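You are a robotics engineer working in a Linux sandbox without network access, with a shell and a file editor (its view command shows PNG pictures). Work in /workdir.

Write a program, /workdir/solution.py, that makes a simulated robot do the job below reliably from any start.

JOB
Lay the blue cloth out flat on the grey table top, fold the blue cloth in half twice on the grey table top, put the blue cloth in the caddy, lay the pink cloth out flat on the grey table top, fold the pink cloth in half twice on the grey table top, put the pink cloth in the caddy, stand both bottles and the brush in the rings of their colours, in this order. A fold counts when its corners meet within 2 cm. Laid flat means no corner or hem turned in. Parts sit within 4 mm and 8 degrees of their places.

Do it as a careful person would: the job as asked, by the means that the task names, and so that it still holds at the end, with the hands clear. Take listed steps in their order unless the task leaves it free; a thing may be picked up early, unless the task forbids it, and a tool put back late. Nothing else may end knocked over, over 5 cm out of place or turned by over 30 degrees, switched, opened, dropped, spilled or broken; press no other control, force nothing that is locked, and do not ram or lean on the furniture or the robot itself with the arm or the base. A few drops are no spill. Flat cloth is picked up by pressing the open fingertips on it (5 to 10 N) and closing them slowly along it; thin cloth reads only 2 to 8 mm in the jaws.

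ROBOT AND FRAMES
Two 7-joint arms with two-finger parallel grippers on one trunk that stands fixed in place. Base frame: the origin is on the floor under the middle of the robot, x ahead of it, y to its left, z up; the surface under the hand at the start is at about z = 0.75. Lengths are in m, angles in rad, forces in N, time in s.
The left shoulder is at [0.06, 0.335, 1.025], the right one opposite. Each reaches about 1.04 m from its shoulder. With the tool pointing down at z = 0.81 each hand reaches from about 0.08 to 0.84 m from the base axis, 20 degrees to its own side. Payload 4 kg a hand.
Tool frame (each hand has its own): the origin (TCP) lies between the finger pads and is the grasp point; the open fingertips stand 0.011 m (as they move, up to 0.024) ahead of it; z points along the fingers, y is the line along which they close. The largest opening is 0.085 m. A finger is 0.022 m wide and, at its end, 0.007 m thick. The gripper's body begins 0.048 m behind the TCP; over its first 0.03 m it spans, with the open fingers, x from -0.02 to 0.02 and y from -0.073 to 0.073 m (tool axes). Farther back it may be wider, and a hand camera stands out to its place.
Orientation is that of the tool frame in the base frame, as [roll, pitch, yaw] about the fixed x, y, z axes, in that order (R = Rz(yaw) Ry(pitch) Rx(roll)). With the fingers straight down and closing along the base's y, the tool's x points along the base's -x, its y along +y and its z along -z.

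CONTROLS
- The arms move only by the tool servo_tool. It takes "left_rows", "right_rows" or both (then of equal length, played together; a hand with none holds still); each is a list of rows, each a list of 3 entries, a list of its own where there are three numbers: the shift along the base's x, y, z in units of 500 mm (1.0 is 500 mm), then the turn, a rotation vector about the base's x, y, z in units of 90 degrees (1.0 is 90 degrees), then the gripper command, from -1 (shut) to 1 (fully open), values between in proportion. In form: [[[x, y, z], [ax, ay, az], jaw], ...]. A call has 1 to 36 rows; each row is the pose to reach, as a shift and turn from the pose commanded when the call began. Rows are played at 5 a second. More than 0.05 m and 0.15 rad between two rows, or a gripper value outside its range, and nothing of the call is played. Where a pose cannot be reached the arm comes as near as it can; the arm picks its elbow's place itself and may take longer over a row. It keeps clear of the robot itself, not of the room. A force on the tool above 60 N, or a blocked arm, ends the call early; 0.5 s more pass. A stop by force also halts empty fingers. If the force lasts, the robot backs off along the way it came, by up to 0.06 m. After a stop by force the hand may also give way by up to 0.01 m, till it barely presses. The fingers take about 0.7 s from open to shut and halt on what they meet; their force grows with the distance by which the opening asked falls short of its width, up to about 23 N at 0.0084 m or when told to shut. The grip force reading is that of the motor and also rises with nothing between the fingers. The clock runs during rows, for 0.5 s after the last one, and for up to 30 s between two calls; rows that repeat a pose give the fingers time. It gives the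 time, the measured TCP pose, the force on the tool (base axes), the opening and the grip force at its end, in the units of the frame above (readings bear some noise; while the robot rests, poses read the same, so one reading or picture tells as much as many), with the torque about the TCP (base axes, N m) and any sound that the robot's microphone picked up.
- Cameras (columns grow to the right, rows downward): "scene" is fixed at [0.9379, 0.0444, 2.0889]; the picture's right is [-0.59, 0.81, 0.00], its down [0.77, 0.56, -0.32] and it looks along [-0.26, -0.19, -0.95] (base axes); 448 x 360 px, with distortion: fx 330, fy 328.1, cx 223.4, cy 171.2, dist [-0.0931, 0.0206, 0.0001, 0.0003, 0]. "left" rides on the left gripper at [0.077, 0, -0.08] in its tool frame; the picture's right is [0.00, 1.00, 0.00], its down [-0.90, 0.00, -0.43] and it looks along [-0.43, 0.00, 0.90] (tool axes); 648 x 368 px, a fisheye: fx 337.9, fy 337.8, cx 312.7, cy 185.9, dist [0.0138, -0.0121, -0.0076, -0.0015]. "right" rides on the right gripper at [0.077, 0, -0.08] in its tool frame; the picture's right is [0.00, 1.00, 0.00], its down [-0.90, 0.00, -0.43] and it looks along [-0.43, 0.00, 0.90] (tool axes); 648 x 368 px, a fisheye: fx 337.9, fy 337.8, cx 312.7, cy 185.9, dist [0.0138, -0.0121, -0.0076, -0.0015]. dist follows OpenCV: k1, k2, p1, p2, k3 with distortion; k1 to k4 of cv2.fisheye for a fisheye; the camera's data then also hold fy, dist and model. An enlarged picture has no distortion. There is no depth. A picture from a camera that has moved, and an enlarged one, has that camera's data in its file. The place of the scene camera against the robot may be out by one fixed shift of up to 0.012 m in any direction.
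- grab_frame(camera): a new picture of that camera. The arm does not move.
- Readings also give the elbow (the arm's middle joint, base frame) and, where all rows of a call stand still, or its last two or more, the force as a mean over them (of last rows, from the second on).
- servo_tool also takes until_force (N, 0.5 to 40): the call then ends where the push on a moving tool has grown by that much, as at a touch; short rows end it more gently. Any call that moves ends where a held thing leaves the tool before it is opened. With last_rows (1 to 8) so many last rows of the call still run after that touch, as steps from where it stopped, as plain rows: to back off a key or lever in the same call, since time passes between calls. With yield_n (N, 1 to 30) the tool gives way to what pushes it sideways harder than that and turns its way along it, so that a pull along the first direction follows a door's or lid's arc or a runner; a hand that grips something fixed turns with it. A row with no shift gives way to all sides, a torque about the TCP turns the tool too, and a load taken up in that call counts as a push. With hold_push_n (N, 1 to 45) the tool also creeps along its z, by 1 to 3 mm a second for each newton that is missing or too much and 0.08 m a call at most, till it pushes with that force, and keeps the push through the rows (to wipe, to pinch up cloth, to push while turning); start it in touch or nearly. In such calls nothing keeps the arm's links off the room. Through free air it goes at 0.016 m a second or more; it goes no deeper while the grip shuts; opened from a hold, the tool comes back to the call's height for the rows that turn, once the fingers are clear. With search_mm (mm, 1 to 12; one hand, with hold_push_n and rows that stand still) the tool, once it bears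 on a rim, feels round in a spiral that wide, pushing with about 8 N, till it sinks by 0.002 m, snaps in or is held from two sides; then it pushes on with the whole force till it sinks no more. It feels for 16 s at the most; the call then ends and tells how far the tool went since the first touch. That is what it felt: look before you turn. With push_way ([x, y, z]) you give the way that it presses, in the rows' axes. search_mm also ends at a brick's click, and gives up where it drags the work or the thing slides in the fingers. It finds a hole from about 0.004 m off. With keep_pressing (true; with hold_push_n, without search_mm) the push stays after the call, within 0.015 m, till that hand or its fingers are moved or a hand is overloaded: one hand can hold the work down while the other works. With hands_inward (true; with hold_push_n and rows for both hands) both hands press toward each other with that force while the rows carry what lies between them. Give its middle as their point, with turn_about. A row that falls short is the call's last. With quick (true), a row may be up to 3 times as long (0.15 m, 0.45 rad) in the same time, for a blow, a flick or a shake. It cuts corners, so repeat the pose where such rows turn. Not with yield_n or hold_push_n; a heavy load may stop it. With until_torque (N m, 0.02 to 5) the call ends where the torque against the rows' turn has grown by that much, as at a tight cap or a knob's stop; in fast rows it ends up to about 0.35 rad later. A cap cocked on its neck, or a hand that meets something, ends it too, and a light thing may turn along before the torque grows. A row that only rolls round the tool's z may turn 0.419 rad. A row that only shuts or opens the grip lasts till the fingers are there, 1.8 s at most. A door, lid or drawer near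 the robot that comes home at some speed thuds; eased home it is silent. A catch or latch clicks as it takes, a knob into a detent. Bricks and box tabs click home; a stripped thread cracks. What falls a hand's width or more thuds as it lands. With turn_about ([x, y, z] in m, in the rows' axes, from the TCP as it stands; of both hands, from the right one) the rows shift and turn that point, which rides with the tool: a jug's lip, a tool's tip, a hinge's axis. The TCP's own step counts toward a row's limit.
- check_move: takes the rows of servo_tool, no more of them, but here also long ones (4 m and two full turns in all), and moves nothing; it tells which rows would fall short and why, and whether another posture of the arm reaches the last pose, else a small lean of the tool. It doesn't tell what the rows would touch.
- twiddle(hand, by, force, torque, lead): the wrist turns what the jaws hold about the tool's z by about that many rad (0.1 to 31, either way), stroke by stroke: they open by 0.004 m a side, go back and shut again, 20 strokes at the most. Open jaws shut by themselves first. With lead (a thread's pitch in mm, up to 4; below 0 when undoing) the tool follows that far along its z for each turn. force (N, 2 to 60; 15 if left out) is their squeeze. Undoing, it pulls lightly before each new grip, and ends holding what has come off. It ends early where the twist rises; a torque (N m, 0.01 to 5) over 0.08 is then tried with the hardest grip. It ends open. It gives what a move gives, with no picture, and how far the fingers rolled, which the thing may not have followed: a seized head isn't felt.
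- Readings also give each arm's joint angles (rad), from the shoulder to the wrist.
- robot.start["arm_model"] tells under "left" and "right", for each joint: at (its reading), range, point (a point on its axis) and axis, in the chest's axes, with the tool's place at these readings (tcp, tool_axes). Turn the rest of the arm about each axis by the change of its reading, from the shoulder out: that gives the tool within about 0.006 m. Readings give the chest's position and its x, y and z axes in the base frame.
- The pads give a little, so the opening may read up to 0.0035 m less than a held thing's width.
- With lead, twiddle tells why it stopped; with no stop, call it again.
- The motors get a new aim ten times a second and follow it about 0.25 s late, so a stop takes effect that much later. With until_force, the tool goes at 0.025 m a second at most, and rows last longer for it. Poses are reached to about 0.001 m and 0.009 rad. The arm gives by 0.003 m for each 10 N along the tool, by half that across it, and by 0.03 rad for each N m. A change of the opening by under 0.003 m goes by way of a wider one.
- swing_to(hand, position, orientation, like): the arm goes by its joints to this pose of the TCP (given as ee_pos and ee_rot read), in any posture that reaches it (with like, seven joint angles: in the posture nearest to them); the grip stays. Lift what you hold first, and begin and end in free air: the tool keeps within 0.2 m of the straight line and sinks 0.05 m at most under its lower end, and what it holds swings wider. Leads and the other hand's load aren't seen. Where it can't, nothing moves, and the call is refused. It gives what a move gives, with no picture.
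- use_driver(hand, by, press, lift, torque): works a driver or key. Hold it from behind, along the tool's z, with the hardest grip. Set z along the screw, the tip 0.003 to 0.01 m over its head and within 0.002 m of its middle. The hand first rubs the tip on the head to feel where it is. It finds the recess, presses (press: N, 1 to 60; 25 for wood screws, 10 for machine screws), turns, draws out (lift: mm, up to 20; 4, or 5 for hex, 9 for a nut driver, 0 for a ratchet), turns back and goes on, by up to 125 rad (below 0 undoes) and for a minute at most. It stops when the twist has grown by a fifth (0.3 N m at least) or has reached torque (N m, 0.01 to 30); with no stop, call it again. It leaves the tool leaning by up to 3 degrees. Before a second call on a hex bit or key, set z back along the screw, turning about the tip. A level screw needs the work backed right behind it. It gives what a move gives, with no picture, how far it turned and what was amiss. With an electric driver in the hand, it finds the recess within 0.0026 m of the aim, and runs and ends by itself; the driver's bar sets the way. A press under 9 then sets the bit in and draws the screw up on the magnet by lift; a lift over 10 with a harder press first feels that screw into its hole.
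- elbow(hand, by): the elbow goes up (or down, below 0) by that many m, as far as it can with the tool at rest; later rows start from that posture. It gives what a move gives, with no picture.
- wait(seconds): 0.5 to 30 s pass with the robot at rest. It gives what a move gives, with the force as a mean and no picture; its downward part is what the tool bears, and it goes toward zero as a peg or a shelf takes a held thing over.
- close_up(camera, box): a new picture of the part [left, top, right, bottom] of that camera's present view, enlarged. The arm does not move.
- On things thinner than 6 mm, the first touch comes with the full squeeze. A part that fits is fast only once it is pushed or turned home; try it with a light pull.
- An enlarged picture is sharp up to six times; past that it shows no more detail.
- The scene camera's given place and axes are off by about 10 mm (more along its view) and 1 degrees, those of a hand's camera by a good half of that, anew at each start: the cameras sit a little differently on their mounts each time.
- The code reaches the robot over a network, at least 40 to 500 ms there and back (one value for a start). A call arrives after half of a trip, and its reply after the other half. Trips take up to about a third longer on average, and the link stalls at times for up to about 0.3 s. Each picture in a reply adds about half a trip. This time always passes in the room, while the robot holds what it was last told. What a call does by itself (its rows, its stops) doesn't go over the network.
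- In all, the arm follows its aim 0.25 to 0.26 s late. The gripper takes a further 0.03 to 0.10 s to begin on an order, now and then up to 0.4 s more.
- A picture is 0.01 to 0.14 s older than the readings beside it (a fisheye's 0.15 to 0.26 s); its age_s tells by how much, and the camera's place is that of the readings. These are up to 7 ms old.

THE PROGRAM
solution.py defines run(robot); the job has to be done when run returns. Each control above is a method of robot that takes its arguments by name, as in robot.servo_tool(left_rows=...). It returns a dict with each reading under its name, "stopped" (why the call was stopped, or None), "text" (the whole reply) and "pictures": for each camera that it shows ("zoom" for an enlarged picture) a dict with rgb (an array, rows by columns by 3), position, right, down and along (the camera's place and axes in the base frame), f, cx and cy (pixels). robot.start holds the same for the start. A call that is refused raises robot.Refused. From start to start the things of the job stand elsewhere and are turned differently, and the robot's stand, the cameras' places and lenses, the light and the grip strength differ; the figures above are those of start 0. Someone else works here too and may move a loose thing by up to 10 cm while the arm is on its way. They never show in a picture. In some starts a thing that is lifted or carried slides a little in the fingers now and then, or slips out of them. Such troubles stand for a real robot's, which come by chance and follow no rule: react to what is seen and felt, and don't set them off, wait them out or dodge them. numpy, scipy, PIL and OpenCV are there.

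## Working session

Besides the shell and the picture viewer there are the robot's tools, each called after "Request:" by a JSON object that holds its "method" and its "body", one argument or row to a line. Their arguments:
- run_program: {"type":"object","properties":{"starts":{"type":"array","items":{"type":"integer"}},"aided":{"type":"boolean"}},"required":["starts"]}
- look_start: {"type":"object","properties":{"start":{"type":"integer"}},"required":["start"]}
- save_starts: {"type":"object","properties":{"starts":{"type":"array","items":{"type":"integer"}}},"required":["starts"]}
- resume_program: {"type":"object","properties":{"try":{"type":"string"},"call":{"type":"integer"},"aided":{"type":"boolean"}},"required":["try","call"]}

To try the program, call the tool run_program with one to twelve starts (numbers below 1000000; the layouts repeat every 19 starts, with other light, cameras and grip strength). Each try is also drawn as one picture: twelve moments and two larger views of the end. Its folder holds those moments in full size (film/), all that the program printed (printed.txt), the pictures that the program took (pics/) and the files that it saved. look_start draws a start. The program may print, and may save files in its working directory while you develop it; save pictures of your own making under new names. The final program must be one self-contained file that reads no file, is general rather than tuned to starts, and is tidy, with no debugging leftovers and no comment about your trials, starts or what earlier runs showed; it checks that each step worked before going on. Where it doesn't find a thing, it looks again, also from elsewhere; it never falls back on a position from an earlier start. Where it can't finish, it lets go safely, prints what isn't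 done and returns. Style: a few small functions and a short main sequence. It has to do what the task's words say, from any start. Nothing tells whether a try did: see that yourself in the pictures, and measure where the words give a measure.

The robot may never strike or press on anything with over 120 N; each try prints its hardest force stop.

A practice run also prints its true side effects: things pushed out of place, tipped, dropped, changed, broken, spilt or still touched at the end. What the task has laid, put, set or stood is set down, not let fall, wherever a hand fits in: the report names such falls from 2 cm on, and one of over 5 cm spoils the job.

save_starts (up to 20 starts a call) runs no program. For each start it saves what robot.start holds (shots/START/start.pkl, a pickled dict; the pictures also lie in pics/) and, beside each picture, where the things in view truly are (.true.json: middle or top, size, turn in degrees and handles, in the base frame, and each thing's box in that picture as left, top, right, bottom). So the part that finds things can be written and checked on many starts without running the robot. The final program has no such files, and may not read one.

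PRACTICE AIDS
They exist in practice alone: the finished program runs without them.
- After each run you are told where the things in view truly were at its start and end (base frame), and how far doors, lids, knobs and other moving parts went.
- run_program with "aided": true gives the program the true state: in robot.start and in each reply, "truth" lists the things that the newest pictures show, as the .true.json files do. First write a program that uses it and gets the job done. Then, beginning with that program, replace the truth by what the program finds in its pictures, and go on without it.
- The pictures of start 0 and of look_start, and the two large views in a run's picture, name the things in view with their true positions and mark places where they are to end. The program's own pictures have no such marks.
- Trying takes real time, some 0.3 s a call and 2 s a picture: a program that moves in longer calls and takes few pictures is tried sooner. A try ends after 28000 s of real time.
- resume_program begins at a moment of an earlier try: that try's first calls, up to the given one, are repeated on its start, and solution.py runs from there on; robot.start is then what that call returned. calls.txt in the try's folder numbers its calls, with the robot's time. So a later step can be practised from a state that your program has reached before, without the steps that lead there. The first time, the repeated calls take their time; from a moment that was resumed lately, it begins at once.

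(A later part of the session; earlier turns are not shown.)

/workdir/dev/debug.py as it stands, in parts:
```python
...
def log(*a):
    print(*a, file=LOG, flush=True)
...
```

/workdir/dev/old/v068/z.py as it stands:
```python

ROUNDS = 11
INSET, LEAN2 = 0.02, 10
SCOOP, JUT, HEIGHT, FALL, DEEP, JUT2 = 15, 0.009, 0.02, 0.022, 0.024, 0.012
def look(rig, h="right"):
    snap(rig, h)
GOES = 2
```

```bash
cd /workdir; cat > dev/land.py <<'E'
import sys,re,glob,numpy as np
P=r'\[\[[^\[\]]*\], \[[^\[\]]*\], \[[^\[\]]*\], \[[^\[\]]*\]\]'
R={}; f=lambda v:','.join('%.0f'%x for x in v).replace('-0','0'); O=[]
for n in sys.argv[1:]:
  for d in sorted(glob.glob(f'/workdir/runs/{n}*')):
    pk=None;tip={};seen={};v='0'
    for l in open(d+'/log.txt'):
        w=l.split()
        if 'NOTE variant' in l: v=w[2]
        if l.startswith('WIDTHS'): W=[round(1000*x,1) for x in eval(l[7:])]
        if len(w)>8 and w[3]=='carry_edge': tip[w[4]]=np.array(list(map(float,w[5:8])))*1000
        if l.startswith('CORNER'): seen[w[1]]=np.array(eval(l[l.index('['):]))*1000
        m=re.findall(P,l) if l.startswith(('SEEN','NOTE peek')) else None
        c=np.array(eval(m[-1]))*1000 if m else None
        if l.startswith('NOTE peek'): pk=c
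        if l.startswith('SEEN'):
            if pk is not None and c is not None and seen and prev is not None:
                kind='F1' if float(w[6])>.4 else 'F2'; mv=pk[:,0]-prev[:,0]>70; s_=''
                for h in (('left','right') if kind=='F1' else ('right',)):
                    s=np.array([1,1 if h=='left' else -1,1]); mine=[i for i in range(4) if kind=='F2' or abs(pk[i,1]-tip[h][1])<100]
                    s_+=' |'
                    for i in mine:
                        if mv[i]: s_+=f' c{i} z{prev[i,2]-750:.0f} h{f((pk[i]-tip[h])*s)}>{f((c[i]-[*tip[h][:2],750])*s)}'; R.setdefault(kind+' v'+v,[]).append((c[i]-tip[h])*s)
                        else: s_+=f' see{f(seen[h]-pk[i,:2])}'; R.setdefault(kind+' see '+h,[]).append(seen[h]-pk[i,:2])
                O.append(f'{kind} v{v} {d.split("start")[-1]}:{int(w[1][1:])} {W}{s_}')
            pk=None;tip={};prev=c;seen={}
print('\n'.join(sorted(O)))
for k in sorted(R): print(k,np.median(R[k],0)[:2].round(1),np.std(R[k],0)[:2].round(1),end='; ')
E
python3 dev/land.py 074
```

```text
F1 v0 13:24 [1.7, 2.5] | see-4,-2 c3 z2 h0,13,13>19,14,2 | see-19,-3 c2 z1 h1,24,7>29,22,5
F1 v0 13:68 [1.8, 1.8] | c1 z12 h1,20,12>17,21,4 see-3,-1 | c0 z4 h-1,23,11>27,21,7 see-6,0
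F1 v0 2:31 [1.9, 1.7] | see-15,-6 c3 z0 h0,6,-6>13,7,15 | c0 z-2 h0,19,12>19,19,5 see-5,-6
F1 v0 2:66 [2.1, 1.6] | see-13,-3 c1 z7 h0,15,6>21,13,15 | c2 z0 h0,19,12>18,18,7 see0,-1
F1 v0 5:28 [2.2, 1.7] | c0 z9 h1,23,6>34,17,2 see-1,0 | c1 z5 h1,19,13>17,19,2 see-4,0
F1 v0 5:62 [1.4, 1.5] | see-1,3 c2 z6 h-2,21,-1>13,22,9 | see-4,0 c3 z11 h1,17,12>19,18,2
F1 v1 10:26 [1.6, 1.6] | c0 z-1 h0,16,10>12,17,5 see-3,0 | c1 z-2 h-1,19,14>19,21,2 see-2,0
F1 v1 10:50 [1.8, 1.7] | see-11,-1 c3 z10 h0,17,12>18,22,1 | c0 z0 h0,20,11>21,17,5 see-2,-2
F1 v1 17:34 [1.8, 1.6] | c2 z0 h0,19,12>16,19,6 see0,-3 | see-4,0 c1 z7 h-3,20,13>13,22,2
F1 v1 17:56 [1.5, 1.5] | see-6,0 c3 z0 h0,5,-2>26,-1,10 | c0 z-1 h-2,16,10>22,22,12 see0,0
F1 v1 8:27 [1.3, 2.1] | see1,0 c3 z14 h1,17,12>19,16,1 | c0 z-7 h0,12,12>32,16,8 see-5,1
F1 v1 8:54 [1.5, 1.4] | see-2,-1 c3 z-4 h-1,11,-1>18,9,13 | see-1,0 c2 z7 h1,20,5>33,13,1
F1 v2 12:26 [1.5, 1.7] | c2 z-6 h-1,21,-5>8,19,18 see-3,0 | see-19,-2 c1 z-4 h-6,27,3>22,27,17
F1 v2 12:46 [2.2, 1.8] | c0 z-2 h0,23,10>14,21,5 see-2,-1 | c1 z-1 h-3,20,12>15,24,7 see-2,-2
F1 v2 18:26 [2.0, 1.4] | see-6,0 c3 z3 h1,26,15>15,28,2 | c0 z9 h6,27,11>16,28,3 see-4,-1
F1 v2 18:49 [1.8, 1.5] | c2 z0 h-5,29,10>13,29,10 see-3,0 | see-18,-1 c1 z-3 h-1,15,7>25,14,10
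F1 v2 9:24 [1.6, 1.7] | c0 z1 h4,31,11>16,31,1 see-2,-2 | c1 z5 h-1,22,17>17,26,2 see-2,1
F1 v2 9:46 [1.7, 1.7] | c0 z-3 h1,23,12>16,24,3 see-2,0 | see-11,2 c3 z-7 h-7,25,3>18,27,15
F1 v3 4:31 [1.6, 1.6] | c1 z-7 h0,23,8>36,20,15 see-32,-7 | c0 z-2 h-2,28,11>16,25,6 see2,-3
F1 v3 4:58 [1.7, 1.5] | c2 z2 h1,26,11>13,26,1 see-4,1 | see-17,2 c1 z5 h8,20,22>37,21,6
F1 v3 6:35 [1.7, 1.7] | see0,0 c2 z-2 h-1,24,13>16,24,4 | see-8,2 c3 z7 h13,17,10>24,22,3
F1 v3 6:56 [1.3, 1.6] | see-7,-1 c2 z-1 h1,18,14>24,17,3 | see-3,0 c3 z2 h1,25,14>20,25,2
F1 v3 7:26 [1.7, 1.6] | c0 z4 h0,15,-11>5,15,20 see-3,-2 | c1 z-7 h-2,25,1>25,24,17 see-18,-2
F1 v3 7:50 [1.8, 1.6] | see-15,-3 c3 z-4 h-3,15,-10>14,17,17 | see0,-1 c2 z4 h-1,23,14>15,26,13
F2 v0 13:28 [2.1, 2.0] | see-3,-1 c1 z1 h-1,14,-1>9,17,11 c2 z2 h-1,22,8>26,23,3 see3,-3
F2 v0 13:72 [2.2, 1.8] | c0 z2 h3,19,12>29,19,8 see-5,-1 see-5,2 c3 z-6 h2,15,11>21,14,15
F2 v0 2:35 [2.7, 2.1] | c0 z3 h-1,17,9>31,21,12 c1 z5 h-2,23,8>25,24,13 see-4,-1 see5,-16
F2 v0 2:70 [2.1, 2.1] | see-4,2 see-6,-4 c2 z7 h0,19,15>35,19,6 c3 z6 h0,21,7>24,20,10
F2 v0 5:34 [1.9, 1.9] | see-11,-3 c1 z1 h0,14,-4>22,12,13 c2 z-8 h-36,-1,-18>-37,-1,3 see-4,1
F2 v0 5:66 [2.6, 2.1] | c0 z-3 h-1,23,10>27,23,16 see4,11 see-3,7 c3 z0 h0,22,11>28,22,15
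F2 v1 10:30 [2.4, 2.2] | see-4,-7 c1 z0 h-1,19,9>30,24,3 c2 z-2 h-1,15,11>27,21,7 see-3,0
F2 v1 10:54 [2.2, 2.0] | c0 z4 h-6,20,10>24,34,4 c1 z-3 h-7,19,7>18,30,9 see7,12 see-2,6
F2 v1 17:38 [1.6, 2.5] | c0 z-6 h-1,17,8>22,20,5 c1 z-2 h-1,17,15>32,17,6 see-7,0 see-6,1
F2 v1 17:60 [1.9, 1.9] | c0 z12 h-2,19,11>43,18,1 c1 z2 h-3,9,6>35,10,13 see-5,-10 see8,-8
F2 v1 8:31 [2.6, 1.7] | c0 z8 h0,21,9>29,22,7 c1 z4 h0,14,11>22,16,8 see-1,-6 see-2,-4
F2 v1 8:58 [1.9, 2.4] | see1,3 c1 z-3 h-1,4,9>31,4,11 c2 z1 h-5,27,1>30,22,20 see7,-4
F2 v2 12:30 [1.9, 2.2] | c0 z1 h-2,21,7>25,21,18 c1 z18 h0,-2,6>28,2,3 see-3,-3 see-8,-4
F2 v2 12:51 [2.5, 2.0] | see4,-2 c1 z4 h0,15,17>29,21,6 c2 z1 h-8,22,5>11,26,8 see-2,-1
F2 v2 18:30 [1.8, 2.0] | c0 z1 h-2,17,12>27,19,4 c1 z-5 h-3,19,11>23,21,6 see-2,-1 see-7,-7
F2 v2 18:53 [2.0, 2.5] | c0 z-2 h0,20,10>24,21,14 c1 z10 h2,9,-2>19,8,8 see-6,-2 see2,3
F2 v2 9:28 [1.7, 2.1] | see-6,-6 c1 z2 h0,21,12>44,22,1 c2 z0 h-1,22,11>38,24,4 see-2,0
F2 v2 9:50 [2.1, 2.1] | see-1,2 see3,4 c2 z2 h0,17,4>19,19,17 c3 z15 h12,-1,-10>19,5,3
F2 v3 4:35 [1.8, 2.0] | c0 z5 h1,21,9>26,23,6 see-4,-6 see-5,0 c3 z4 h1,20,7>20,24,7
F2 v3 4:62 [2.1, 2.5] | c0 z-2 h2,22,9>23,19,5 c1 z0 h3,21,11>29,18,3 see-2,-1 see5,4
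F2 v3 6:39 [1.9, 2.0] | c0 z1 h-2,23,11>21,26,4 see3,3 see-2,2 c3 z2 h-1,14,17>28,21,7
F2 v3 6:60 [1.8, 2.0] | c0 z1 h0,22,9>30,23,9 see-4,2 see-1,4 c3 z2 h1,21,9>60,12,5
F2 v3 7:30 [2.1, 1.9] | see3,8 c1 z18 h-2,19,13>27,22,6 c2 z0 h-2,17,-3>10,19,12 see-4,3
F2 v3 7:54 [1.8, 2.4] | see-2,4 c1 z0 h-1,13,-3>13,9,14 c2 z10 h0,21,10>29,20,10 see4,3
F1 see left [-3.1 -0.6] [7.  2.2]; F1 see right [-3.9 -0.3] [6.5 1.9]; F1 v0 [19.  18.5] [6.1 4.2]; F1 v1 [19. 17.] [6.4 6.4]; F1 v2 [16.  26.5] [4.1 4.6]; F1 v3 [18. 23.] [9.  3.7]; F2 see right [-2.3 -0.3] [4.3 5.1]; F2 v0 [25.5 19.5] [18.2  6.6]; F2 v1 [29.5 20.5] [6.4 7.7]; F2 v2 [24.5 21. ] [8.5 7.5]; F2 v3 [26.5 20.5] [11.9  4.7]; 
```

```bash
cd /workdir; ls; ls dev; wc -l dev/[a-h]_*.py dev/m_main.py dev/z.py dev/debug.py; cat dev/mk.sh; cat dev/z.py; cat dev/m_main.py
```

```text
dev
pics
runs
shots
solution.py
start0
a_core.py
all.py
b.sh
b_see.py
brief.py
c_cloth.py
crn.py
d_fold.py
debug.py
e_parts.py
ears.py
f_stand.py
ferr.py
flats.py
hem.py
land.py
last.sh
m_main.py
mk.sh
mont.py
old
ortho.py
p.py
parts.sh
pick.py
raw.py
res.py
sheet.py
show.sh
stw.py
sub.py
v.sh
x.py
x_blue.py
x_parts.py
y.py
z.py
  206 dev/a_core.py
  104 dev/b_see.py
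  268 dev/c_cloth.py
  308 dev/d_fold.py
   89 dev/e_parts.py
  162 dev/f_stand.py
   50 dev/m_main.py
    7 dev/z.py
   83 dev/debug.py
 1277 total
cd /workdir; cat dev/[a-h]_*.py "$@" dev/debug.py > solution.py; python3 -c "import solution"; rm -f log.txt; python3 -m pyflakes solution.py 2>/dev/null | grep -v redefinition

ROUNDS = 14
INSET, LEAN2 = 0.02, 10
JUT, HEIGHT, JUT2, EAR, STROKE = 0.009, 0.02, 0.018, 0.0055, (0.025, 0.008)
def look(rig, h="right"):
    snap(rig, h)
GOES = 1


# ---------------------------------------------------------------- the job

def put_away(rig, colour, place, front, caddy, along):
    """Fetches a cloth, folds it and puts it in the caddy, beginning again where that goes wrong."""
    global COLOUR
    COLOUR = colour
    for _ in range(GOES):
        fetch(rig, colour, place - [0, 0.13], place + [0, 0.13])
        for hand in 2 * HANDS:
            if hand not in rig.mount:
                calibrate(rig, hand, middle(see_cloth(rig, colour, place)))
        if fold_and_stow(rig, colour, place, front, caddy, along):
            return
        log("NOTE AGAIN")
        lay_down(rig, place)
    raise Unfinished(f"the {colour} cloth is not folded in the caddy")


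def let_go_safely(rig):
    """Lowers what a hand still holds till it rests, and lets it go."""
    for hand in holders(rig):
        rig.move({hand: [changed(rig.pose[hand], rise=TABLE + 0.01 - rig.pose[hand][2])]}, until_force=3)
        rig.move({hand: [changed(rig.pose[hand], opening=0.06)] * 3})


def run(robot):
    rig, to_do = Rig(robot), ["blue cloth", "pink cloth", *(part.name for part in PARTS)]
    global STROKE, INSET
    VARIANT = int(rig.reply['left_ee_pos'][0] * 1e4) % 4; STROKE = ((0.025, 0.008), (0.012, 0.0))[VARIANT % 2]; INSET = (0.02, 0.026)[VARIANT // 2]; log('NOTE variant', VARIANT)
    try:
        caddy = find_caddy(rig, SHOULDER["right"][:2] + [0.55, 0])
        rig.between = max(-0.03, caddy[1] + 0.29)
        front = feel_front(rig)
        place = np.array([max(0.5, front + 0.16), rig.between])
        log("BEGIN", caddy.tolist(), place.tolist(), front)
        if locate_cloth(rig, "pink")[1] < place[1] + 0.3:
            fetch(rig, "pink", caddy[:2] + [0.25, 0.69], caddy[:2] + [0.06, 0.69])
        for colour, along in (("blue", 0.079), ("pink", -0.079)):
            put_away(rig, colour, place, front, caddy, along)
            to_do.pop(0)
        for part in PARTS:
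            caddy = stand_part(rig, part, caddy)
            to_do.pop(0)
    except (Unfinished, robot.Refused) as trouble:
        print(f"Stopped: {trouble}. Not done: {', '.join(to_do)}.")
        log("NOTE STOPPED", trouble)
        let_go_safely(rig)
    travel(rig, {})
```

```bash
cd /workdir; cat dev/a_core.py dev/b_see.py
```

```text
"""Flattens, folds and stows two cloths, then stands two bottles and a brush in their rings.

A pose is [x, y, z of the shut fingertips, yaw, tip toward x, tip toward y, opening], its angles in degrees.
"""
import itertools
from collections import namedtuple
from contextlib import suppress

import cv2
import numpy as np
from scipy.ndimage import gaussian_filter1d, minimum_filter1d
from scipy.optimize import least_squares, minimize
from scipy.spatial.transform import Rotation

TABLE = 0.75
OPEN = 0.085
HANDS = ("left", "right")
SIDE = {"left": 1, "right": -1}
OTHER = {"left": "right", "right": "left"}
SHOULDER = {hand: np.array([0.06, 0.335 * SIDE[hand], 1.025]) for hand in HANDS}
ARM_LENGTH, FOLDED_ARM, HAND_LENGTH, FINGERTIP, FINGER = 0.715, 0.255, 0.334, 0.024, 0.022
X, Y, Z = np.eye(3)
# Side offset and yaw of a resting hand. A high yaw keeps the left elbow in, clear of the wall.
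REST = {"left": (0.23, 250), "right": (-0.3, -150)}
BRISK = dict(speed=0.35, spin=16, quick=True)


class Unfinished(Exception):
    """A step of the job could not be done."""


# ---------------------------------------------------------------- geometry

def norm(v):
    return np.linalg.norm(v, axis=-1)


def unit(v):
    return np.asarray(v, float) / (norm(v)[..., None] + 1e-12)


def across(v):
    return np.array([-v[1], v[0]])


def heading(degrees):
    return np.array([np.cos(np.radians(degrees)), np.sin(np.radians(degrees))])


def bearing(v):
    return np.degrees(np.arctan2(v[1], v[0]))


def rotated(v, degrees):
    return norm(v) * heading(bearing(v) + degrees)


def nearest(angle, to, period=360):
    return to + (angle - to + period / 2) % period - period / 2


def at(xy, height):
    return np.array([xy[0], xy[1], TABLE + height])


def attitude(yaw, tip_x=0.0, tip_y=0.0):
    """Fingers down, then tipped; at yaw 0 they close along y and the camera is on the robot's side."""
    return (Rotation.from_rotvec([tip_y, -tip_x, 0], degrees=True)
            * Rotation.from_euler("ZY", [yaw, 180], degrees=True))


def make_pose(xy, height, yaw, tip=(0, 0), opening=0.0):
    return np.array([*at(xy, height), yaw, *tip, opening])


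def changed(pose, shift=(0, 0), rise=0.0, tip=(0, 0), opening=None):
    return pose + [*shift, rise, 0, *tip, 0 if opening is None else opening - pose[6]]


def outward(hand, xy):
    return unit(np.asarray(xy[:2]) - SHOULDER[hand][:2])


def behind(pose, distance):
    return pose[:3] - distance * attitude(*pose[3:6]).apply(Z)


def stretch(hand, pose):
    return norm(behind(pose, HAND_LENGTH) - SHOULDER[hand])


def in_reach(hand, pose):
    return stretch(hand, pose) < ARM_LENGTH


def reaching(hand, pose):
    """The pose with the fingers tipped away from the shoulder as far as it takes to reach it."""
    poses = [changed(pose, tip=tip * outward(hand, pose)) for tip in range(0, 70, 3)]
    return next((pose for pose in poses if in_reach(hand, pose)), poses[-1])


def handy(hand, xy, yaw):
    """A yaw that closes the fingers as nearly that way as the wrist allows with the elbow kept in."""
    most = 320 + SIDE[hand] * bearing(outward(hand, xy))
    return SIDE[hand] * np.clip(nearest(SIDE[hand] * yaw, (205 + most) / 2, 180), 205, most)


# ---------------------------------------------------------------- the robot

class Rig:
    """The robot, with the commanded pose of each hand and the measured error of each camera mount."""

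    def __init__(self, robot):
        self.robot, self.reply = robot, robot.start
        self.pose, self.mount = {}, {}
        self.between = self.reply["left_ee_pos"][1] - REST["left"][0]
        for hand in HANDS:
            yaw = SIDE[hand] * (160 - np.degrees(self.reply[hand + "_joint angles"][6]))
            self.read_pose(hand, yaw, min(OPEN, self.width(hand)))

    def width(self, hand):
        return self.reply[hand + "_width"]

    def measured(self, hand):
        turn = Rotation.from_euler("xyz", self.reply[hand + "_ee_rot"])
        return self.reply[hand + "_ee_pos"] + FINGERTIP * turn.apply(Z), turn

    def read_pose(self, hand, near_yaw, opening):
        place, turn = self.measured(hand)
        fingers = turn.apply(Z)
        tip = unit(fingers[:2]) * np.degrees(np.arccos(np.clip(-fingers[2], -1, 1)))
        yaw = bearing((attitude(0) * attitude(0, *tip).inv() * turn).apply(-X))
        self.pose[hand] = np.array([*place, nearest(yaw, near_yaw), *tip, opening])

    def miss(self, hand, pose):
        """How far the hand is from a pose, a turn counted over a lever of 0.13 m."""
        place, turn = self.measured(hand)
        return max(norm(place - pose[:3]), 0.13 * (turn * attitude(*pose[3:6]).inv()).magnitude())

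    def rows(self, paths):
        def row(start, pose):
            turn = (attitude(*pose[3:6]) * attitude(*start[3:6]).inv()).as_rotvec()
            shift, jaw = behind(pose, FINGERTIP) - behind(start, FINGERTIP), np.clip(2 * pose[6] / OPEN - 1, -1, 1)
            return [(shift / 0.5).tolist(), (turn / (np.pi / 2)).tolist(), float(jaw)]
        return {hand + "_rows": [row(self.pose[hand], pose) for pose in path] for hand, path in paths.items()}

    def sampled(self, paths, speed, spin):
        paths = {hand: np.vstack([self.pose[hand], *path]) for hand, path in paths.items()}
        legs = np.array([np.diff(path, axis=0) for path in paths.values()])
        counts = np.maximum(norm(legs[..., :3]) * 5 / speed, norm(legs[..., 3:6]) / spin).max(axis=0)
        knots = np.r_[0, np.cumsum(np.maximum(1, np.ceil(counts)))]
        return {hand: np.array([np.interp(np.arange(1, knots[-1] + 1), knots, c) for c in path.T]).T
                for hand, path in paths.items()}

    def move(self, paths, speed=0.22, spin=7, **options):
        """Takes one hand or both through their lists of poses; tells whether they arrived."""
        paths = self.sampled(paths, speed, spin)
        for first in range(0, max(map(len, paths.values())), 36):
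            part = {hand: path[first:first + 36] for hand, path in paths.items()}
            self.reply = self.robot.servo_tool(**self.rows(part), **options)
            for hand, path in part.items():
                self.pose[hand] = path[-1]
                settled = speed <= 0.1 or f"{hand} hand" in self.reply["text"]
                if self.reply["stopped"] or self.miss(hand, path[-1]) > (0.0018 if settled else 0.008):
                    self.read_pose(hand, path[-1, 3], path[-1, 6])
            if self.reply["stopped"]:
                return False
        return all(self.miss(hand, path[-1]) < 0.012 for hand, path in paths.items())

    def wait(self, seconds):
        self.reply = self.robot.wait(seconds=seconds)

    def picture(self, camera, box=None):
        reply = self.robot.close_up(camera=camera, box=box) if box else self.robot.grab_frame(camera=camera)
        return remounted(reply["pictures"]["zoom" if box else camera], self.mount.get(camera, np.zeros(6)))


def rest_pose(rig, hand):
    return make_pose((0.52, rig.between + REST[hand][0]), 0.26, REST[hand][1], opening=OPEN)


def travel(rig, goals, height=0.12):
    """Takes hands up, over and down to their goals, and a hand with none to rest; tells whether they arrived."""
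    resting = [h for h in HANDS if h not in goals and rig.miss(h, rest_pose(rig, h)) > 0.02]
    ends = {h: goals.get(h, rest_pose(rig, h)) for h in HANDS}

    def above(hand, poses):
        pose, gap = poses[hand], (poses[hand] - poses[OTHER[hand]])[:2]
        return reaching(hand, changed(pose, unit(gap) * max(0, 0.2 - norm(gap)) / 2, max(0, TABLE + height - pose[2])))
    paths = {h: [above(h, rig.pose), above(h, ends), ends[h]] for h in [*goals, *resting]}
    if paths:
        rig.move(paths, **BRISK)
    for hand in resting:
        straighten(rig, hand)
    return all(rig.miss(hand, goal) < 0.012 for hand, goal in goals.items())


def straighten(rig, hand):
    """Swings a resting arm back to a plain posture if its elbow has wandered."""
    pose, joints = rest_pose(rig, hand), rig.reply[hand + "_joint angles"]
    if rig.miss(hand, pose) > 0.02 or joints[1] < 0.1 or not -0.6 < joints[2] < 1.4:
        with suppress(rig.robot.Refused):
            rig.reply = rig.robot.swing_to(hand=hand, position=behind(pose, FINGERTIP).tolist(),
                                           orientation=attitude(*pose[3:6]).as_euler("xyz").tolist(),
                                           like=[0.3, 0.4, 0.1, 1.4, 0, 1.35, float(np.radians(160 - abs(pose[3])))])
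        rig.read_pose(hand, pose[3], rig.pose[hand][6])


# ---------------------------------------------------------------- cameras

CAMERA_ON_TOOL = np.array([0.077, 0.0, -0.08 - FINGERTIP])
WIDE, NARROW = [130, 30, 496, 230], [170, 20, 456, 240]
LEFT_VIEW = dict(yaw=180, slant=(-5, 14), distance=0.36)
# Hue, its tolerance and the least saturation, in OpenCV's units.
COLOURS = {"blue": (106, 9, 95), "pink": (169, 9, 50),
           "teal": (87, 8, 75), "red": (1, 5, 85), "yellow": (23, 7, 100)}


def axes(pic):
    return np.array([pic["right"], pic["down"], pic["along"]])


def remounted(pic, error):
    """The picture with its camera shifted and turned by the error of the mount."""
    right, down, along = Rotation.from_rotvec(error[3:]).as_matrix().T @ axes(pic)
    return dict(pic, position=pic["position"] + error[:3] @ axes(pic), right=right, down=down, along=along)


def lens(pic):
    matrix = np.array([[pic["f"], 0, pic["cx"]], [0, pic.get("fy", pic["f"]), pic["cy"]], [0, 0, 1]])
    return cv2.fisheye if pic.get("model") == "fisheye" else cv2, matrix, np.array(pic.get("dist", [0.0] * 4))


def rays(pic, pixels):
    model, matrix, dist = lens(pic)
    flat = model.undistortPoints(np.asarray(pixels, float).reshape(-1, 1, 2), matrix, dist).reshape(-1, 2)
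    return unit(flat @ axes(pic)[:2] + pic["along"])


def on_plane(pic, pixels, height):
    way = rays(pic, pixels)
    return (pic["position"] + way * (TABLE + height - pic["position"][2]) / np.minimum(way[:, 2:], -0.01))[:, :2]


def pixels_of(pic, points):
    """Where points are in a picture that has no distortion."""
    seen = (points - pic["position"]) @ axes(pic).T
    return pic["f"] * seen[..., :2] / np.maximum(seen[..., 2:], 0.01) + [pic["cx"], pic["cy"]]


def colour_mask(pic, colour):
    """Pixels of that colour, after the cast that the grey things show is taken out."""
    rgb = cv2.GaussianBlur(pic["rgb"], (0, 0), 0.8)
    grey = cv2.inRange(cv2.cvtColor(rgb, cv2.COLOR_RGB2HSV), (0, 0, 50), (180, 80, 245))
    cast = np.array(cv2.mean(rgb, grey)[:3]) + 1
    hsv = cv2.cvtColor((rgb * (cast.min() / cast)).astype(np.uint8), cv2.COLOR_RGB2HSV).astype(int)
    hue, tolerance, saturation = COLOURS[colour]
    near = np.abs((hsv[..., 0] - hue + 90) % 180 - 90) <= tolerance
    return (near & (hsv[..., 1] >= saturation) & (hsv[..., 2] >= 18)).astype(np.uint8)


def view(rig, hand, xy, distance=0.42, yaw=90, slant=(0, 0), box=WIDE):
    """A hand camera's picture of a place on the table, from as nearly above as the arm reaches."""
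    def pose(extra):
        tip = slant + extra * outward(hand, xy) - 15 * heading(yaw * SIDE[hand])
        gaze = attitude(yaw * SIDE[hand], *tip).apply(CAMERA_ON_TOOL + distance * np.array([-0.259, 0, 0.966]))
        return np.array([*(at(xy, 0) - gaze), yaw * SIDE[hand], *tip, OPEN])
    poses = [pose(extra) for extra in range(0, 46, 3)]
    goal = next((p for p in poses if in_reach(hand, p)), poses[-1])
    travel(rig, {hand: goal})
    rig.wait(0.5)
    return rig.picture(hand, box)


def outlooks(rig, xy):
    """The hands' pictures of the table round xy, from one place after another."""
    for shift in ((0, 0), (0, -0.15), (-0.15, 0), (0.15, 0), (0, 0.3), (0, 0.6)):
        spot = np.add(xy, np.multiply(shift, (1, np.sign(rig.between - xy[1]))))
        yield view(rig, "left", spot, **LEFT_VIEW) if spot[1] > rig.between + 0.1 else view(rig, "right", spot)


def features(pic):
    grey = cv2.createCLAHE(4.0, (8, 8)).apply(cv2.cvtColor(pic["rgb"], cv2.COLOR_RGB2GRAY))
    points, codes = cv2.SIFT_create(4000, contrastThreshold=0.01).detectAndCompute(grey, None)
    return np.array([point.pt for point in points]), codes


def matches(first, second):
    pairs = [a for a, b in cv2.BFMatcher().knnMatch(first[1], second[1], 2) if a.distance < 0.75 * b.distance]
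    return first[0][[m.queryIdx for m in pairs]], second[0][[m.trainIdx for m in pairs]]


def calibrate(rig, hand, xy):
    """Finds the mount error with which four views of the cloth's weave at xy agree."""
    yaws = (30, 80, 130, 200) if hand == "right" else (290, 255, 215, 175)
    views = zip((0.3, 0.24, 0.36, 0.27), yaws, ((20, 0), (0, -10 * SIDE[hand]), (0, 0), (-8, 0)))
    pics = [view(rig, hand, xy, *style, NARROW) for style in views]
    found = [features(pic) for pic in pics]
    pairs = [(i, j, *matches(found[i], found[j])) for i, j in itertools.combinations(range(len(pics)), 2)]

    def gaps(error):
        true = [remounted(pic, error) for pic in pics]
        return np.concatenate([0.05 * error] + [
            unit(np.cross(rays(true[i], a), rays(true[j], b))) @ (true[i]["position"] - true[j]["position"])
            for i, j, a, b in pairs if len(a)])
    error = np.zeros(6)
    for scale in (0.003, 0.0005):
        error = least_squares(gaps, error, loss="cauchy", f_scale=scale).x
    if np.sum(np.abs(gaps(error)) < 0.0005) > 100 and norm(error[:3]) < 0.02 and norm(error[3:]) < 0.035:
        rig.mount[hand] = error
```

```bash
cd /workdir; cat dev/d_fold.py
```

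```text
# ---------------------------------------------------------------- taking and laying an edge

def feel_front(rig):
    """Where the table's front edge is, by touching it from the robot's side."""
    for y in (-0.06, 0.02):
        start = make_pose((0.22, y), -0.012, 0)
        if approach(rig, {"right": start}):
            rig.move({"right": [start, changed(start, (0.3, 0))]}, until_force=4)
            rig.move({"right": [rig.pose["right"]] * 10}, hold_push_n=7, push_way=X.tolist())
            edge, push = rig.measured("right")[0][0] + FINGER / 2, -rig.reply["right_wrist_force"][0]
            log("NOTE front %.4f %.1f" % (edge, push))
            rig.move({"right": [changed(rig.pose["right"], (-0.01, 0), rise) for rise in (0, 0.04)]})
            if push > 3:
                return edge
    raise Unfinished("the table's edge is not to be felt")


def ahead(corners):
    """The way across the edge between these corners, away from the robot."""
    return across(unit(corners[1] - corners[0]))


def spanning(goals, corners):
    """The two goals, drawn together or apart till the corners span them."""
    return goals.mean(axis=0) + (goals - goals.mean(axis=0)) * norm(corners[0] - corners[1]) / norm(goals[0] - goals[1])


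def edge_grips(corners):
    """For each hand a pose on the edge between the corners, a little in from its own one."""
    way, gap = unit(corners[0] - corners[1]), norm(corners[0] - corners[1])
    lean = np.interp(gap, (0.13, 0.2), (LEAN2, 2))
    return {h: leaning(corner - np.interp(gap, (0.13, 0.2), (0.02, INSET)) * SIDE[h] * way, nearest(bearing(way), 270 * SIDE[h], 180), SIDE[h] * way, lean)
            for h, corner in zip(HANDS, corners)}


def sweep(hand, clamp, way, depth, front, scoop):
    """Poses in which the inner finger stays on the cloth while the outer one turns its edge up.

    The hand is tilted at first, so that the outer finger begins below the table top and gets under the hem."""
    def pose(opening, tilt, lean=0):
        return changed(clamp, -opening / 2 * heading(tilt)[0] * way, 0.011 * heading(lean)[1] - opening / 2 * heading(tilt)[1],
                       tilt * way + [0, lean * SIDE[hand]], opening)

    ledge = np.clip(clamp[0] - front, 0.012, depth)
    lean = next(lean for lean in range(60) if stretch(hand, pose(depth + 0.014, scoop, lean)) > FOLDED_ARM)
    openings = [*(ledge + 0.002 + (depth + 0.012 - ledge) * SHUTTING[:-1]), *(ledge - 0.001 * np.arange(-1, 3)), 0.005, 0, 0]
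    tilts = np.interp(openings, (ledge - 0.002, ledge + 0.002), (0, scoop))
    return [pose(opening, tilt, lean) for opening, tilt in zip(openings, tilts)]


def take_edge(rig, grips, way, depth, front, scoop=15):
    """Sweeps that much of an edge into the fingers, or a little more where it must; tells whether they hold it."""
    for extra in (0, 0.004, 0.01):
        paths = {h: sweep(h, changed(grip, (depth + extra) * way), way, depth + extra, front, scoop) for h, grip in grips.items()}
        if not extra and not approach(rig, {h: path[0] for h, path in paths.items()}):
            break
        held = gather(rig, paths, 0.012 * way)
        grips = {h: grip for h, grip in grips.items() if h not in held}
        if not grips:
            return True
    return False


def lay_poses(goals, fall):
    """Where the hands must hold an edge that falls that far ahead of them, for its corners to land on the goals."""
    return {h: changed(grip, -fall * ahead(goals), HEIGHT) for h, grip in edge_grips(goals).items()}


def carry_edge(rig, paths):
    """Takes both hands along these poses; tells whether they kept the edge."""
    return rig.move({h: [reaching(h, pose) for pose in path] for h, path in paths.items()}, 0.12) and len(holders(rig)) == 2


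def lay(rig, paths, way):
    """Carries the held edge along these poses and lets it fall along `way`; tells whether both hands kept it."""
    kept = carry_edge(rig, paths)
    if kept:
        look(rig, "right")
        let_go(rig, HANDS, way, 0.05, *STROKE)
    return kept


# ---------------------------------------------------------------- flattening, folding and stowing


def best_hem(outline, dice):
    """The turn that brings the likeliest whole hem toward the robot, or None unless the cloth lies nearly open."""
    box = fit_box(outline)
    sides, gaps, _ = box_faults(outline, box)
    hems = []
    for i, bother in enumerate((0.012, 0.016, 0.012, 0)):
        ends = [i, (i + 1) % 4]
        bow = max(abs(depth_in(outline, xy)) for xy in np.linspace(*box[ends], 11)[2:-2])
        if abs(sides[i] - CLOTH) < 0.016 and gaps[ends].max() < 0.024 and bow < 0.006:
            hems.append((gaps[ends].sum() + abs(sides[i] - CLOTH) + bother + 0.03 * dice(), 90 - bearing(box[i] - box[ends[1]])))
    return nearest(min(hems)[1], 0) if hems and area(outline) > 0.75 * CLOTH ** 2 else None


def stroke_corners(rig, outline):
    """Strokes open and presses the corners of an open cloth that are turned in; tells whether there were any."""
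    box = fit_box(outline)
    sides, gaps, _ = box_faults(outline, box)
    turned = np.flatnonzero(((gaps > 0.01) | (ears(outline) > EAR)) & (gaps < 0.035) & (np.abs(sides - CLOTH).max() < 0.025))
    for i in turned:
        hand, way = HANDS[int(i < 2)], unit(box[i] - box.mean(axis=0))
        start, end = (reaching(hand, make_pose(box[i] + along * way, 0.003, handy(hand, box[i], bearing(way) + 90)))
                      for along in (-0.025 - 2 * gaps[i], -0.003))
        if end[1] > rig.between - ROOM and approach(rig, {hand: start}):
            log("NOTE stroke", i)
            rig.move({hand: [start, end]}, speed=0.05)
            rig.move({hand: [rig.pose[hand]] * 15}, hold_push_n=6)
    return len(turned) > 0


def twirl(rig, colour, xy, goal, turn):
    """Presses the open fingertips on the cloth at xy, turns it and slides it to the goal; gives its outline then."""
    log("NOTE twirl %.0f" % turn)
    yaw = min(-80, bearing(outward("right", goal)) - 200 + abs(turn) / 2) - abs(turn) / 2
    drag(rig, {"right": [reaching("right", make_pose(spot, 0.003 - drawn_back(OPEN), yaw + angle / 2, opening=OPEN))
                         for spot, angle in ((xy, -turn), ((xy + goal) / 2, turn), (goal, turn))]})
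    return see_cloth(rig, colour, goal)


def drag(rig, paths):
    """Presses lightly on the cloth at the first poses and draws it along the others."""
    if approach(rig, {h: path[0] for h, path in paths.items()}) and rig.move({h: path[:1] for h, path in paths.items()}, 0.05):
        rig.move(paths, speed=0.05, hold_push_n=4)
        rig.move({h: [changed(rig.pose[h], rise=0.03)] for h in paths}, speed=0.1)


def ears(outline):
    box = fit_box(outline)
    return np.array([bluntness(outline, way) for way in unit(box - box.mean(axis=0))])


def is_flat(outline, ear):
    sides, gaps, stray = box_faults(outline, fit_box(outline))
    log("NOTE ears", *np.round(1000 * ears(outline)).astype(int))
    return np.abs(sides - CLOTH).max() < 0.011 and max(*gaps, stray) < 0.01 and ears(outline).max() < ear


def slide(rig, box, side, goal):
    """Presses the open fingertips on the cloth, turns that side toward the robot and slides its middle to the goal."""
    turn, pivot = nearest(90 - bearing(box[side[0]] - box[side[1]]), 0), box[NEAR].mean(axis=0) + 0.065 * ahead(box[NEAR])

    def turned(pose, angle):
        return np.r_[pivot + rotated(pose[:2] - pivot, angle), pose[2], pose[3] + angle, rotated(pose[4:6], angle), pose[6]]

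    starts = {h: changed(grip, 0.065 * ahead(box[NEAR]), 0.003 - drawn_back(0.075), opening=0.075)
              for h, grip in edge_grips(box[NEAR]).items()}
    starts["right"][3] += 180 * (turn < -45)
    shift = goal - turned(make_pose(box[side].mean(axis=0), 0, 0), turn)[:2]
    paths = {h: [turned(starts[h], angle) for angle in np.linspace(0, turn, 2 + int(abs(turn) / 5))] for h in HANDS}
    drag(rig, {h: [*path, changed(path[-1], shift)] for h, path in paths.items()})


def bring_to_edge(rig, colour, box, side, goal):
    """Slides the cloth till that side juts over the table's edge at the goal; gives its box then, or None.

    A jutting side droops and looks shorter than it is, so its place is reckoned from the far side."""
    width, depths = norm(box[side[0]] - box[side[1]]), norm(box[side] - box[np.subtract(side[::-1], 2)])
    for _ in range(3):
        slide(rig, box, side, goal)
        box, side = fit_box(see_cloth(rig, colour, goal + [depths.mean() / 2, 0])), NEAR
        hidden = depths - norm(box[NEAR] - box[FAR])
        if abs(norm(box[3] - box[0]) - width) > 0.015 or hidden.mean() > 0.02:
            break
        box[NEAR] -= np.clip(hidden.mean(), 0, 0.01) * ahead(box[NEAR])
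        log("NOTE jut", *np.round(1000 * (goal - box[NEAR])[:, 0]).astype(int), "hid %.0f" % (1000 * hidden.mean()))
        if np.abs(box[NEAR] - goal)[:, 0].max() < 0.0055:
            return box
    return None


def square_up(rig, colour, outline, place, front):
    """Lifts the cloth by its near hem and draws it onto the table over the front edge; tells whether that was done."""
    stations = ((front + 0.1, 0.15, 0), (front + 0.12, 0.27, 0), (front - 0.05, 0.26, -20), (front - 0.05, 0.16, -20),
                (front + 0.1, 0.04, 0))
    missing = np.interp(box_faults(outline, fit_box(outline))[1][NEAR], (0.007, 0.025), (0, 0.025))
    box = bring_to_edge(rig, colour, fit_box(outline), NEAR, np.array([front - JUT, place[1]]))
    if box is None:
        return False
    log("NOTE square")
    corners = box[NEAR] + np.outer(missing * [-1, 1], Y[:2])
    ends = lay_poses(spanning(place + CLOTH / 2 * np.array([(1, 1), (1, -1)]), corners), FLAP)
    paths = {h: [*(changed(end, (x - end[0], 0), height - HEIGHT, (tip, 0)) for x, height, tip in stations), end]
             for h, end in ends.items()}
    return take_edge(rig, edge_grips(corners), ahead(corners), FLAP, front) and lay(rig, paths, X[:2])


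def shake_out(rig, colour, outline, place, front, last, dice):
    """Spreads the cloth by its likeliest corners, first turning them abreast; gives the places where it let them go."""
    pairs = likely_pairs(outline, last, dice)
    if pairs and not pair_poses(rig, outline, pairs[0]):
        turn = nearest(90 - bearing(pairs[0][0] - pairs[0][1]), 0, 180)
        expected = place + [0.02, 0] + [rotated(tip - middle(outline), turn) for tip in pairs[0]]
        outline = twirl(rig, colour, middle(outline), place + [0.02, 0], turn)
        pairs = sorted(likely_pairs(outline, [], dice), key=lambda pair: norm(pair - expected).sum())
    poses = next(filter(None, (pair_poses(rig, outline, pair) for pair in pairs)), best_single(rig, outline, "left", dice))
    if poses and len(pinch(rig, poses)) == 2:
        spread(rig, place, front)
        if not holders(rig):
            return np.array([rig.pose[h][:2] - [0.075, 0] for h in HANDS])
    return []


def flatten(rig, colour, place, front):
    """Spreads the cloth again and again, by ever better corners and at last by a hem, till it lies flat; gives its outline."""
    def dice():
        return random.normal(0, min(0.3, 0.04 * attempt))

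    random, last, hems, squared, near_misses = np.random.default_rng(int(rig.reply["time"])), [], 0, False, 0
    for attempt in range(ROUNDS):
        outline = see_cloth(rig, colour, place)
        if stroke_corners(rig, outline):
            outline = see_cloth(rig, colour, place)
        if squared and is_flat(outline, EAR + 0.0007 * near_misses):
            return outline
        turn, near_misses = best_hem(outline, dice) if hems < 4 else None, near_misses + squared
        if turn is None:
            last, hems, squared = shake_out(rig, colour, outline, place, front, last, dice), 0, False
        else:
            if abs(turn) > 25:
                outline = twirl(rig, colour, middle(outline), place + [0.02, 0], turn)
            last, hems, squared = [], hems + 1, square_up(rig, colour, outline, place, front)
        lay_down(rig, place)
    raise Unfinished(f"the {colour} cloth does not lie flat")


def corner_below(rig, hand, colour, corner, way):
    """Where a far corner of the cloth, expected at `corner`, is by the camera of the hand above it."""
    pic = rig.picture(hand, NARROW)
    rim = np.argwhere(cv2.morphologyEx(cv2.medianBlur(colour_mask(pic, colour), 7), cv2.MORPH_GRADIENT, np.ones((2, 2))))
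    points = on_plane(pic, rim[:, ::-1], 0.003) if len(rim) else rim
    points = points[norm(points - corner) < 0.024]
    out = points @ (way + SIDE[hand] * across(way))
    found = points[out > out.max() - 0.001].mean(axis=0) if len(points) else corner
    log("NOTE c" + hand[0], *np.round(1000 * (found - corner)).astype(int)); log("CORNER", hand, found.tolist())
    return found


def fold(rig, colour, box, front, fall, aside):
    """Lays the near side, which juts over the table's edge, on the far one; tells whether the hands kept it."""
    if not take_edge(rig, edge_grips(box[NEAR]), ahead(box[NEAR]), FLAP, front):
        return False
    way, stops = ahead(box[FAR]), lay_poses(spanning(box[FAR], box[NEAR]), 0.045)
    arc = ((0.16, 0.05), (0.5, 0.065), (0.8, 0.04), (1, 0.012))
    if not carry_edge(rig, {h: [changed(rig.pose[h] + share * (stops[h] - rig.pose[h]), rise=rise) for share, rise in arc]
                            for h in HANDS}):
        return False
    rig.wait(0.5)
    far = np.array([corner_below(rig, h, colour, corner, way) for h, corner in zip(HANDS, box[FAR])])
    goals = spanning(far, box[NEAR])
    goals += far[1] - goals[1] if aside is None else aside * across(way)
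    return lay(rig, {h: [pose] for h, pose in lay_poses(goals, fall).items()}, way)


def take_pack(rig, colour, box, front):
    """Slides the folded cloth's four hems over the table's edge and takes them together; tells whether it holds them."""
    side, y = RIGHT, box[:, 1].mean() + 0.03
    for _ in range(3):
        goal = np.array([front - JUT2 + norm(box[side].mean(axis=0) - box.mean(axis=0)), y])
        box = fit_box(twirl(rig, colour, box.mean(axis=0), goal, nearest(-bearing(ahead(box[side])), 0)))
        side, way = NEAR, ahead(box[NEAR])
        log("NOTE jut", *np.round(1000 * (front - box[NEAR, 0])).astype(int))
        if np.abs(box[NEAR, 0] - front + JUT2).max() < 0.006:
            grip = make_pose(box[NEAR].mean(axis=0), 0, bearing(way) - 90)
            return any(take_edge(rig, {"right": grip}, way, front + 0.01 - grip[0], front, scoop) for scoop in (27.5, 22, 16))
    return False


def stow(rig, caddy, along):
    """Turns the held cloth and draws it over the caddy's rim, to lie that far along the caddy."""
    start = rig.pose["right"][:2] + [0.012, 0]
    stations = ((0.16, 0.06, 10), (0.06, 0.055, 15), (-0.025, 0.035, 20), (-0.04, 0.014, 20))
    path = [*(make_pose(start + [0.085, 0] - 0.085 * heading(turn), 0.055, turn - 90) for turn in range(0, 91, 10)),
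            *(make_pose(on_caddy(caddy, (along, side)), height, caddy[2], (0, tip)) for side, height, tip in stations)]
    if rig.move({"right": [reaching("right", pose) for pose in path]}, speed=0.1):
        look(rig, "right")
        pose = changed(rig.pose["right"], (0, -0.008), opening=0.03)
        rig.move({"right": [pose, pose, pose, changed(pose, (0, -0.012), 0.02), changed(pose, rise=0.06)]}, speed=0.05)


def folded_box(rig, colour, xy, width):
    """The box of the cloth near xy if it is a clean one, half a cloth deep and that wide; else None."""
    outline = see_cloth(rig, colour, xy)
    sides, gaps, stray = box_faults(outline, fit_box(outline))
    return fit_box(outline) if np.abs(sides - [CLOTH / 2, width] * 2).max() < 0.022 and stray < 0.02 else None


def fold_and_stow(rig, colour, place, front, caddy, along):
    """One go at laying the cloth flat, folding it twice and putting it in the caddy; tells whether all went well."""
    box = fit_box(flatten(rig, colour, place, front))
    for side, y, width, fall, aside in ((NEAR, place[1], CLOTH, 0.016, 0.004), (RIGHT, max(0, place[1] - 0.1), CLOTH / 2, 0.025, None)):
        box = bring_to_edge(rig, colour, box, side, np.array([front - JUT, y]))
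        if box is None or not fold(rig, colour, box, front, fall, aside):
            return False
        box = folded_box(rig, colour, box[FAR].mean(axis=0) - [CLOTH / 4, 0], width)
        if box is None:
            return False
    view(rig, "right", box[1], 0.2, 225, (-28, 28), [240, 50, 386, 190]); KEPT[-1]["oblique"] = box; KEPT[-1]["colour"] = colour; dump()
    caddy = find_caddy(rig, caddy[:2])
    if not take_pack(rig, colour, box, front):
        return False
    stow(rig, caddy, along)
    return not holders(rig) and folded_box(rig, colour, on_caddy(caddy, (along, 0)), CLOTH / 2) is not None
```

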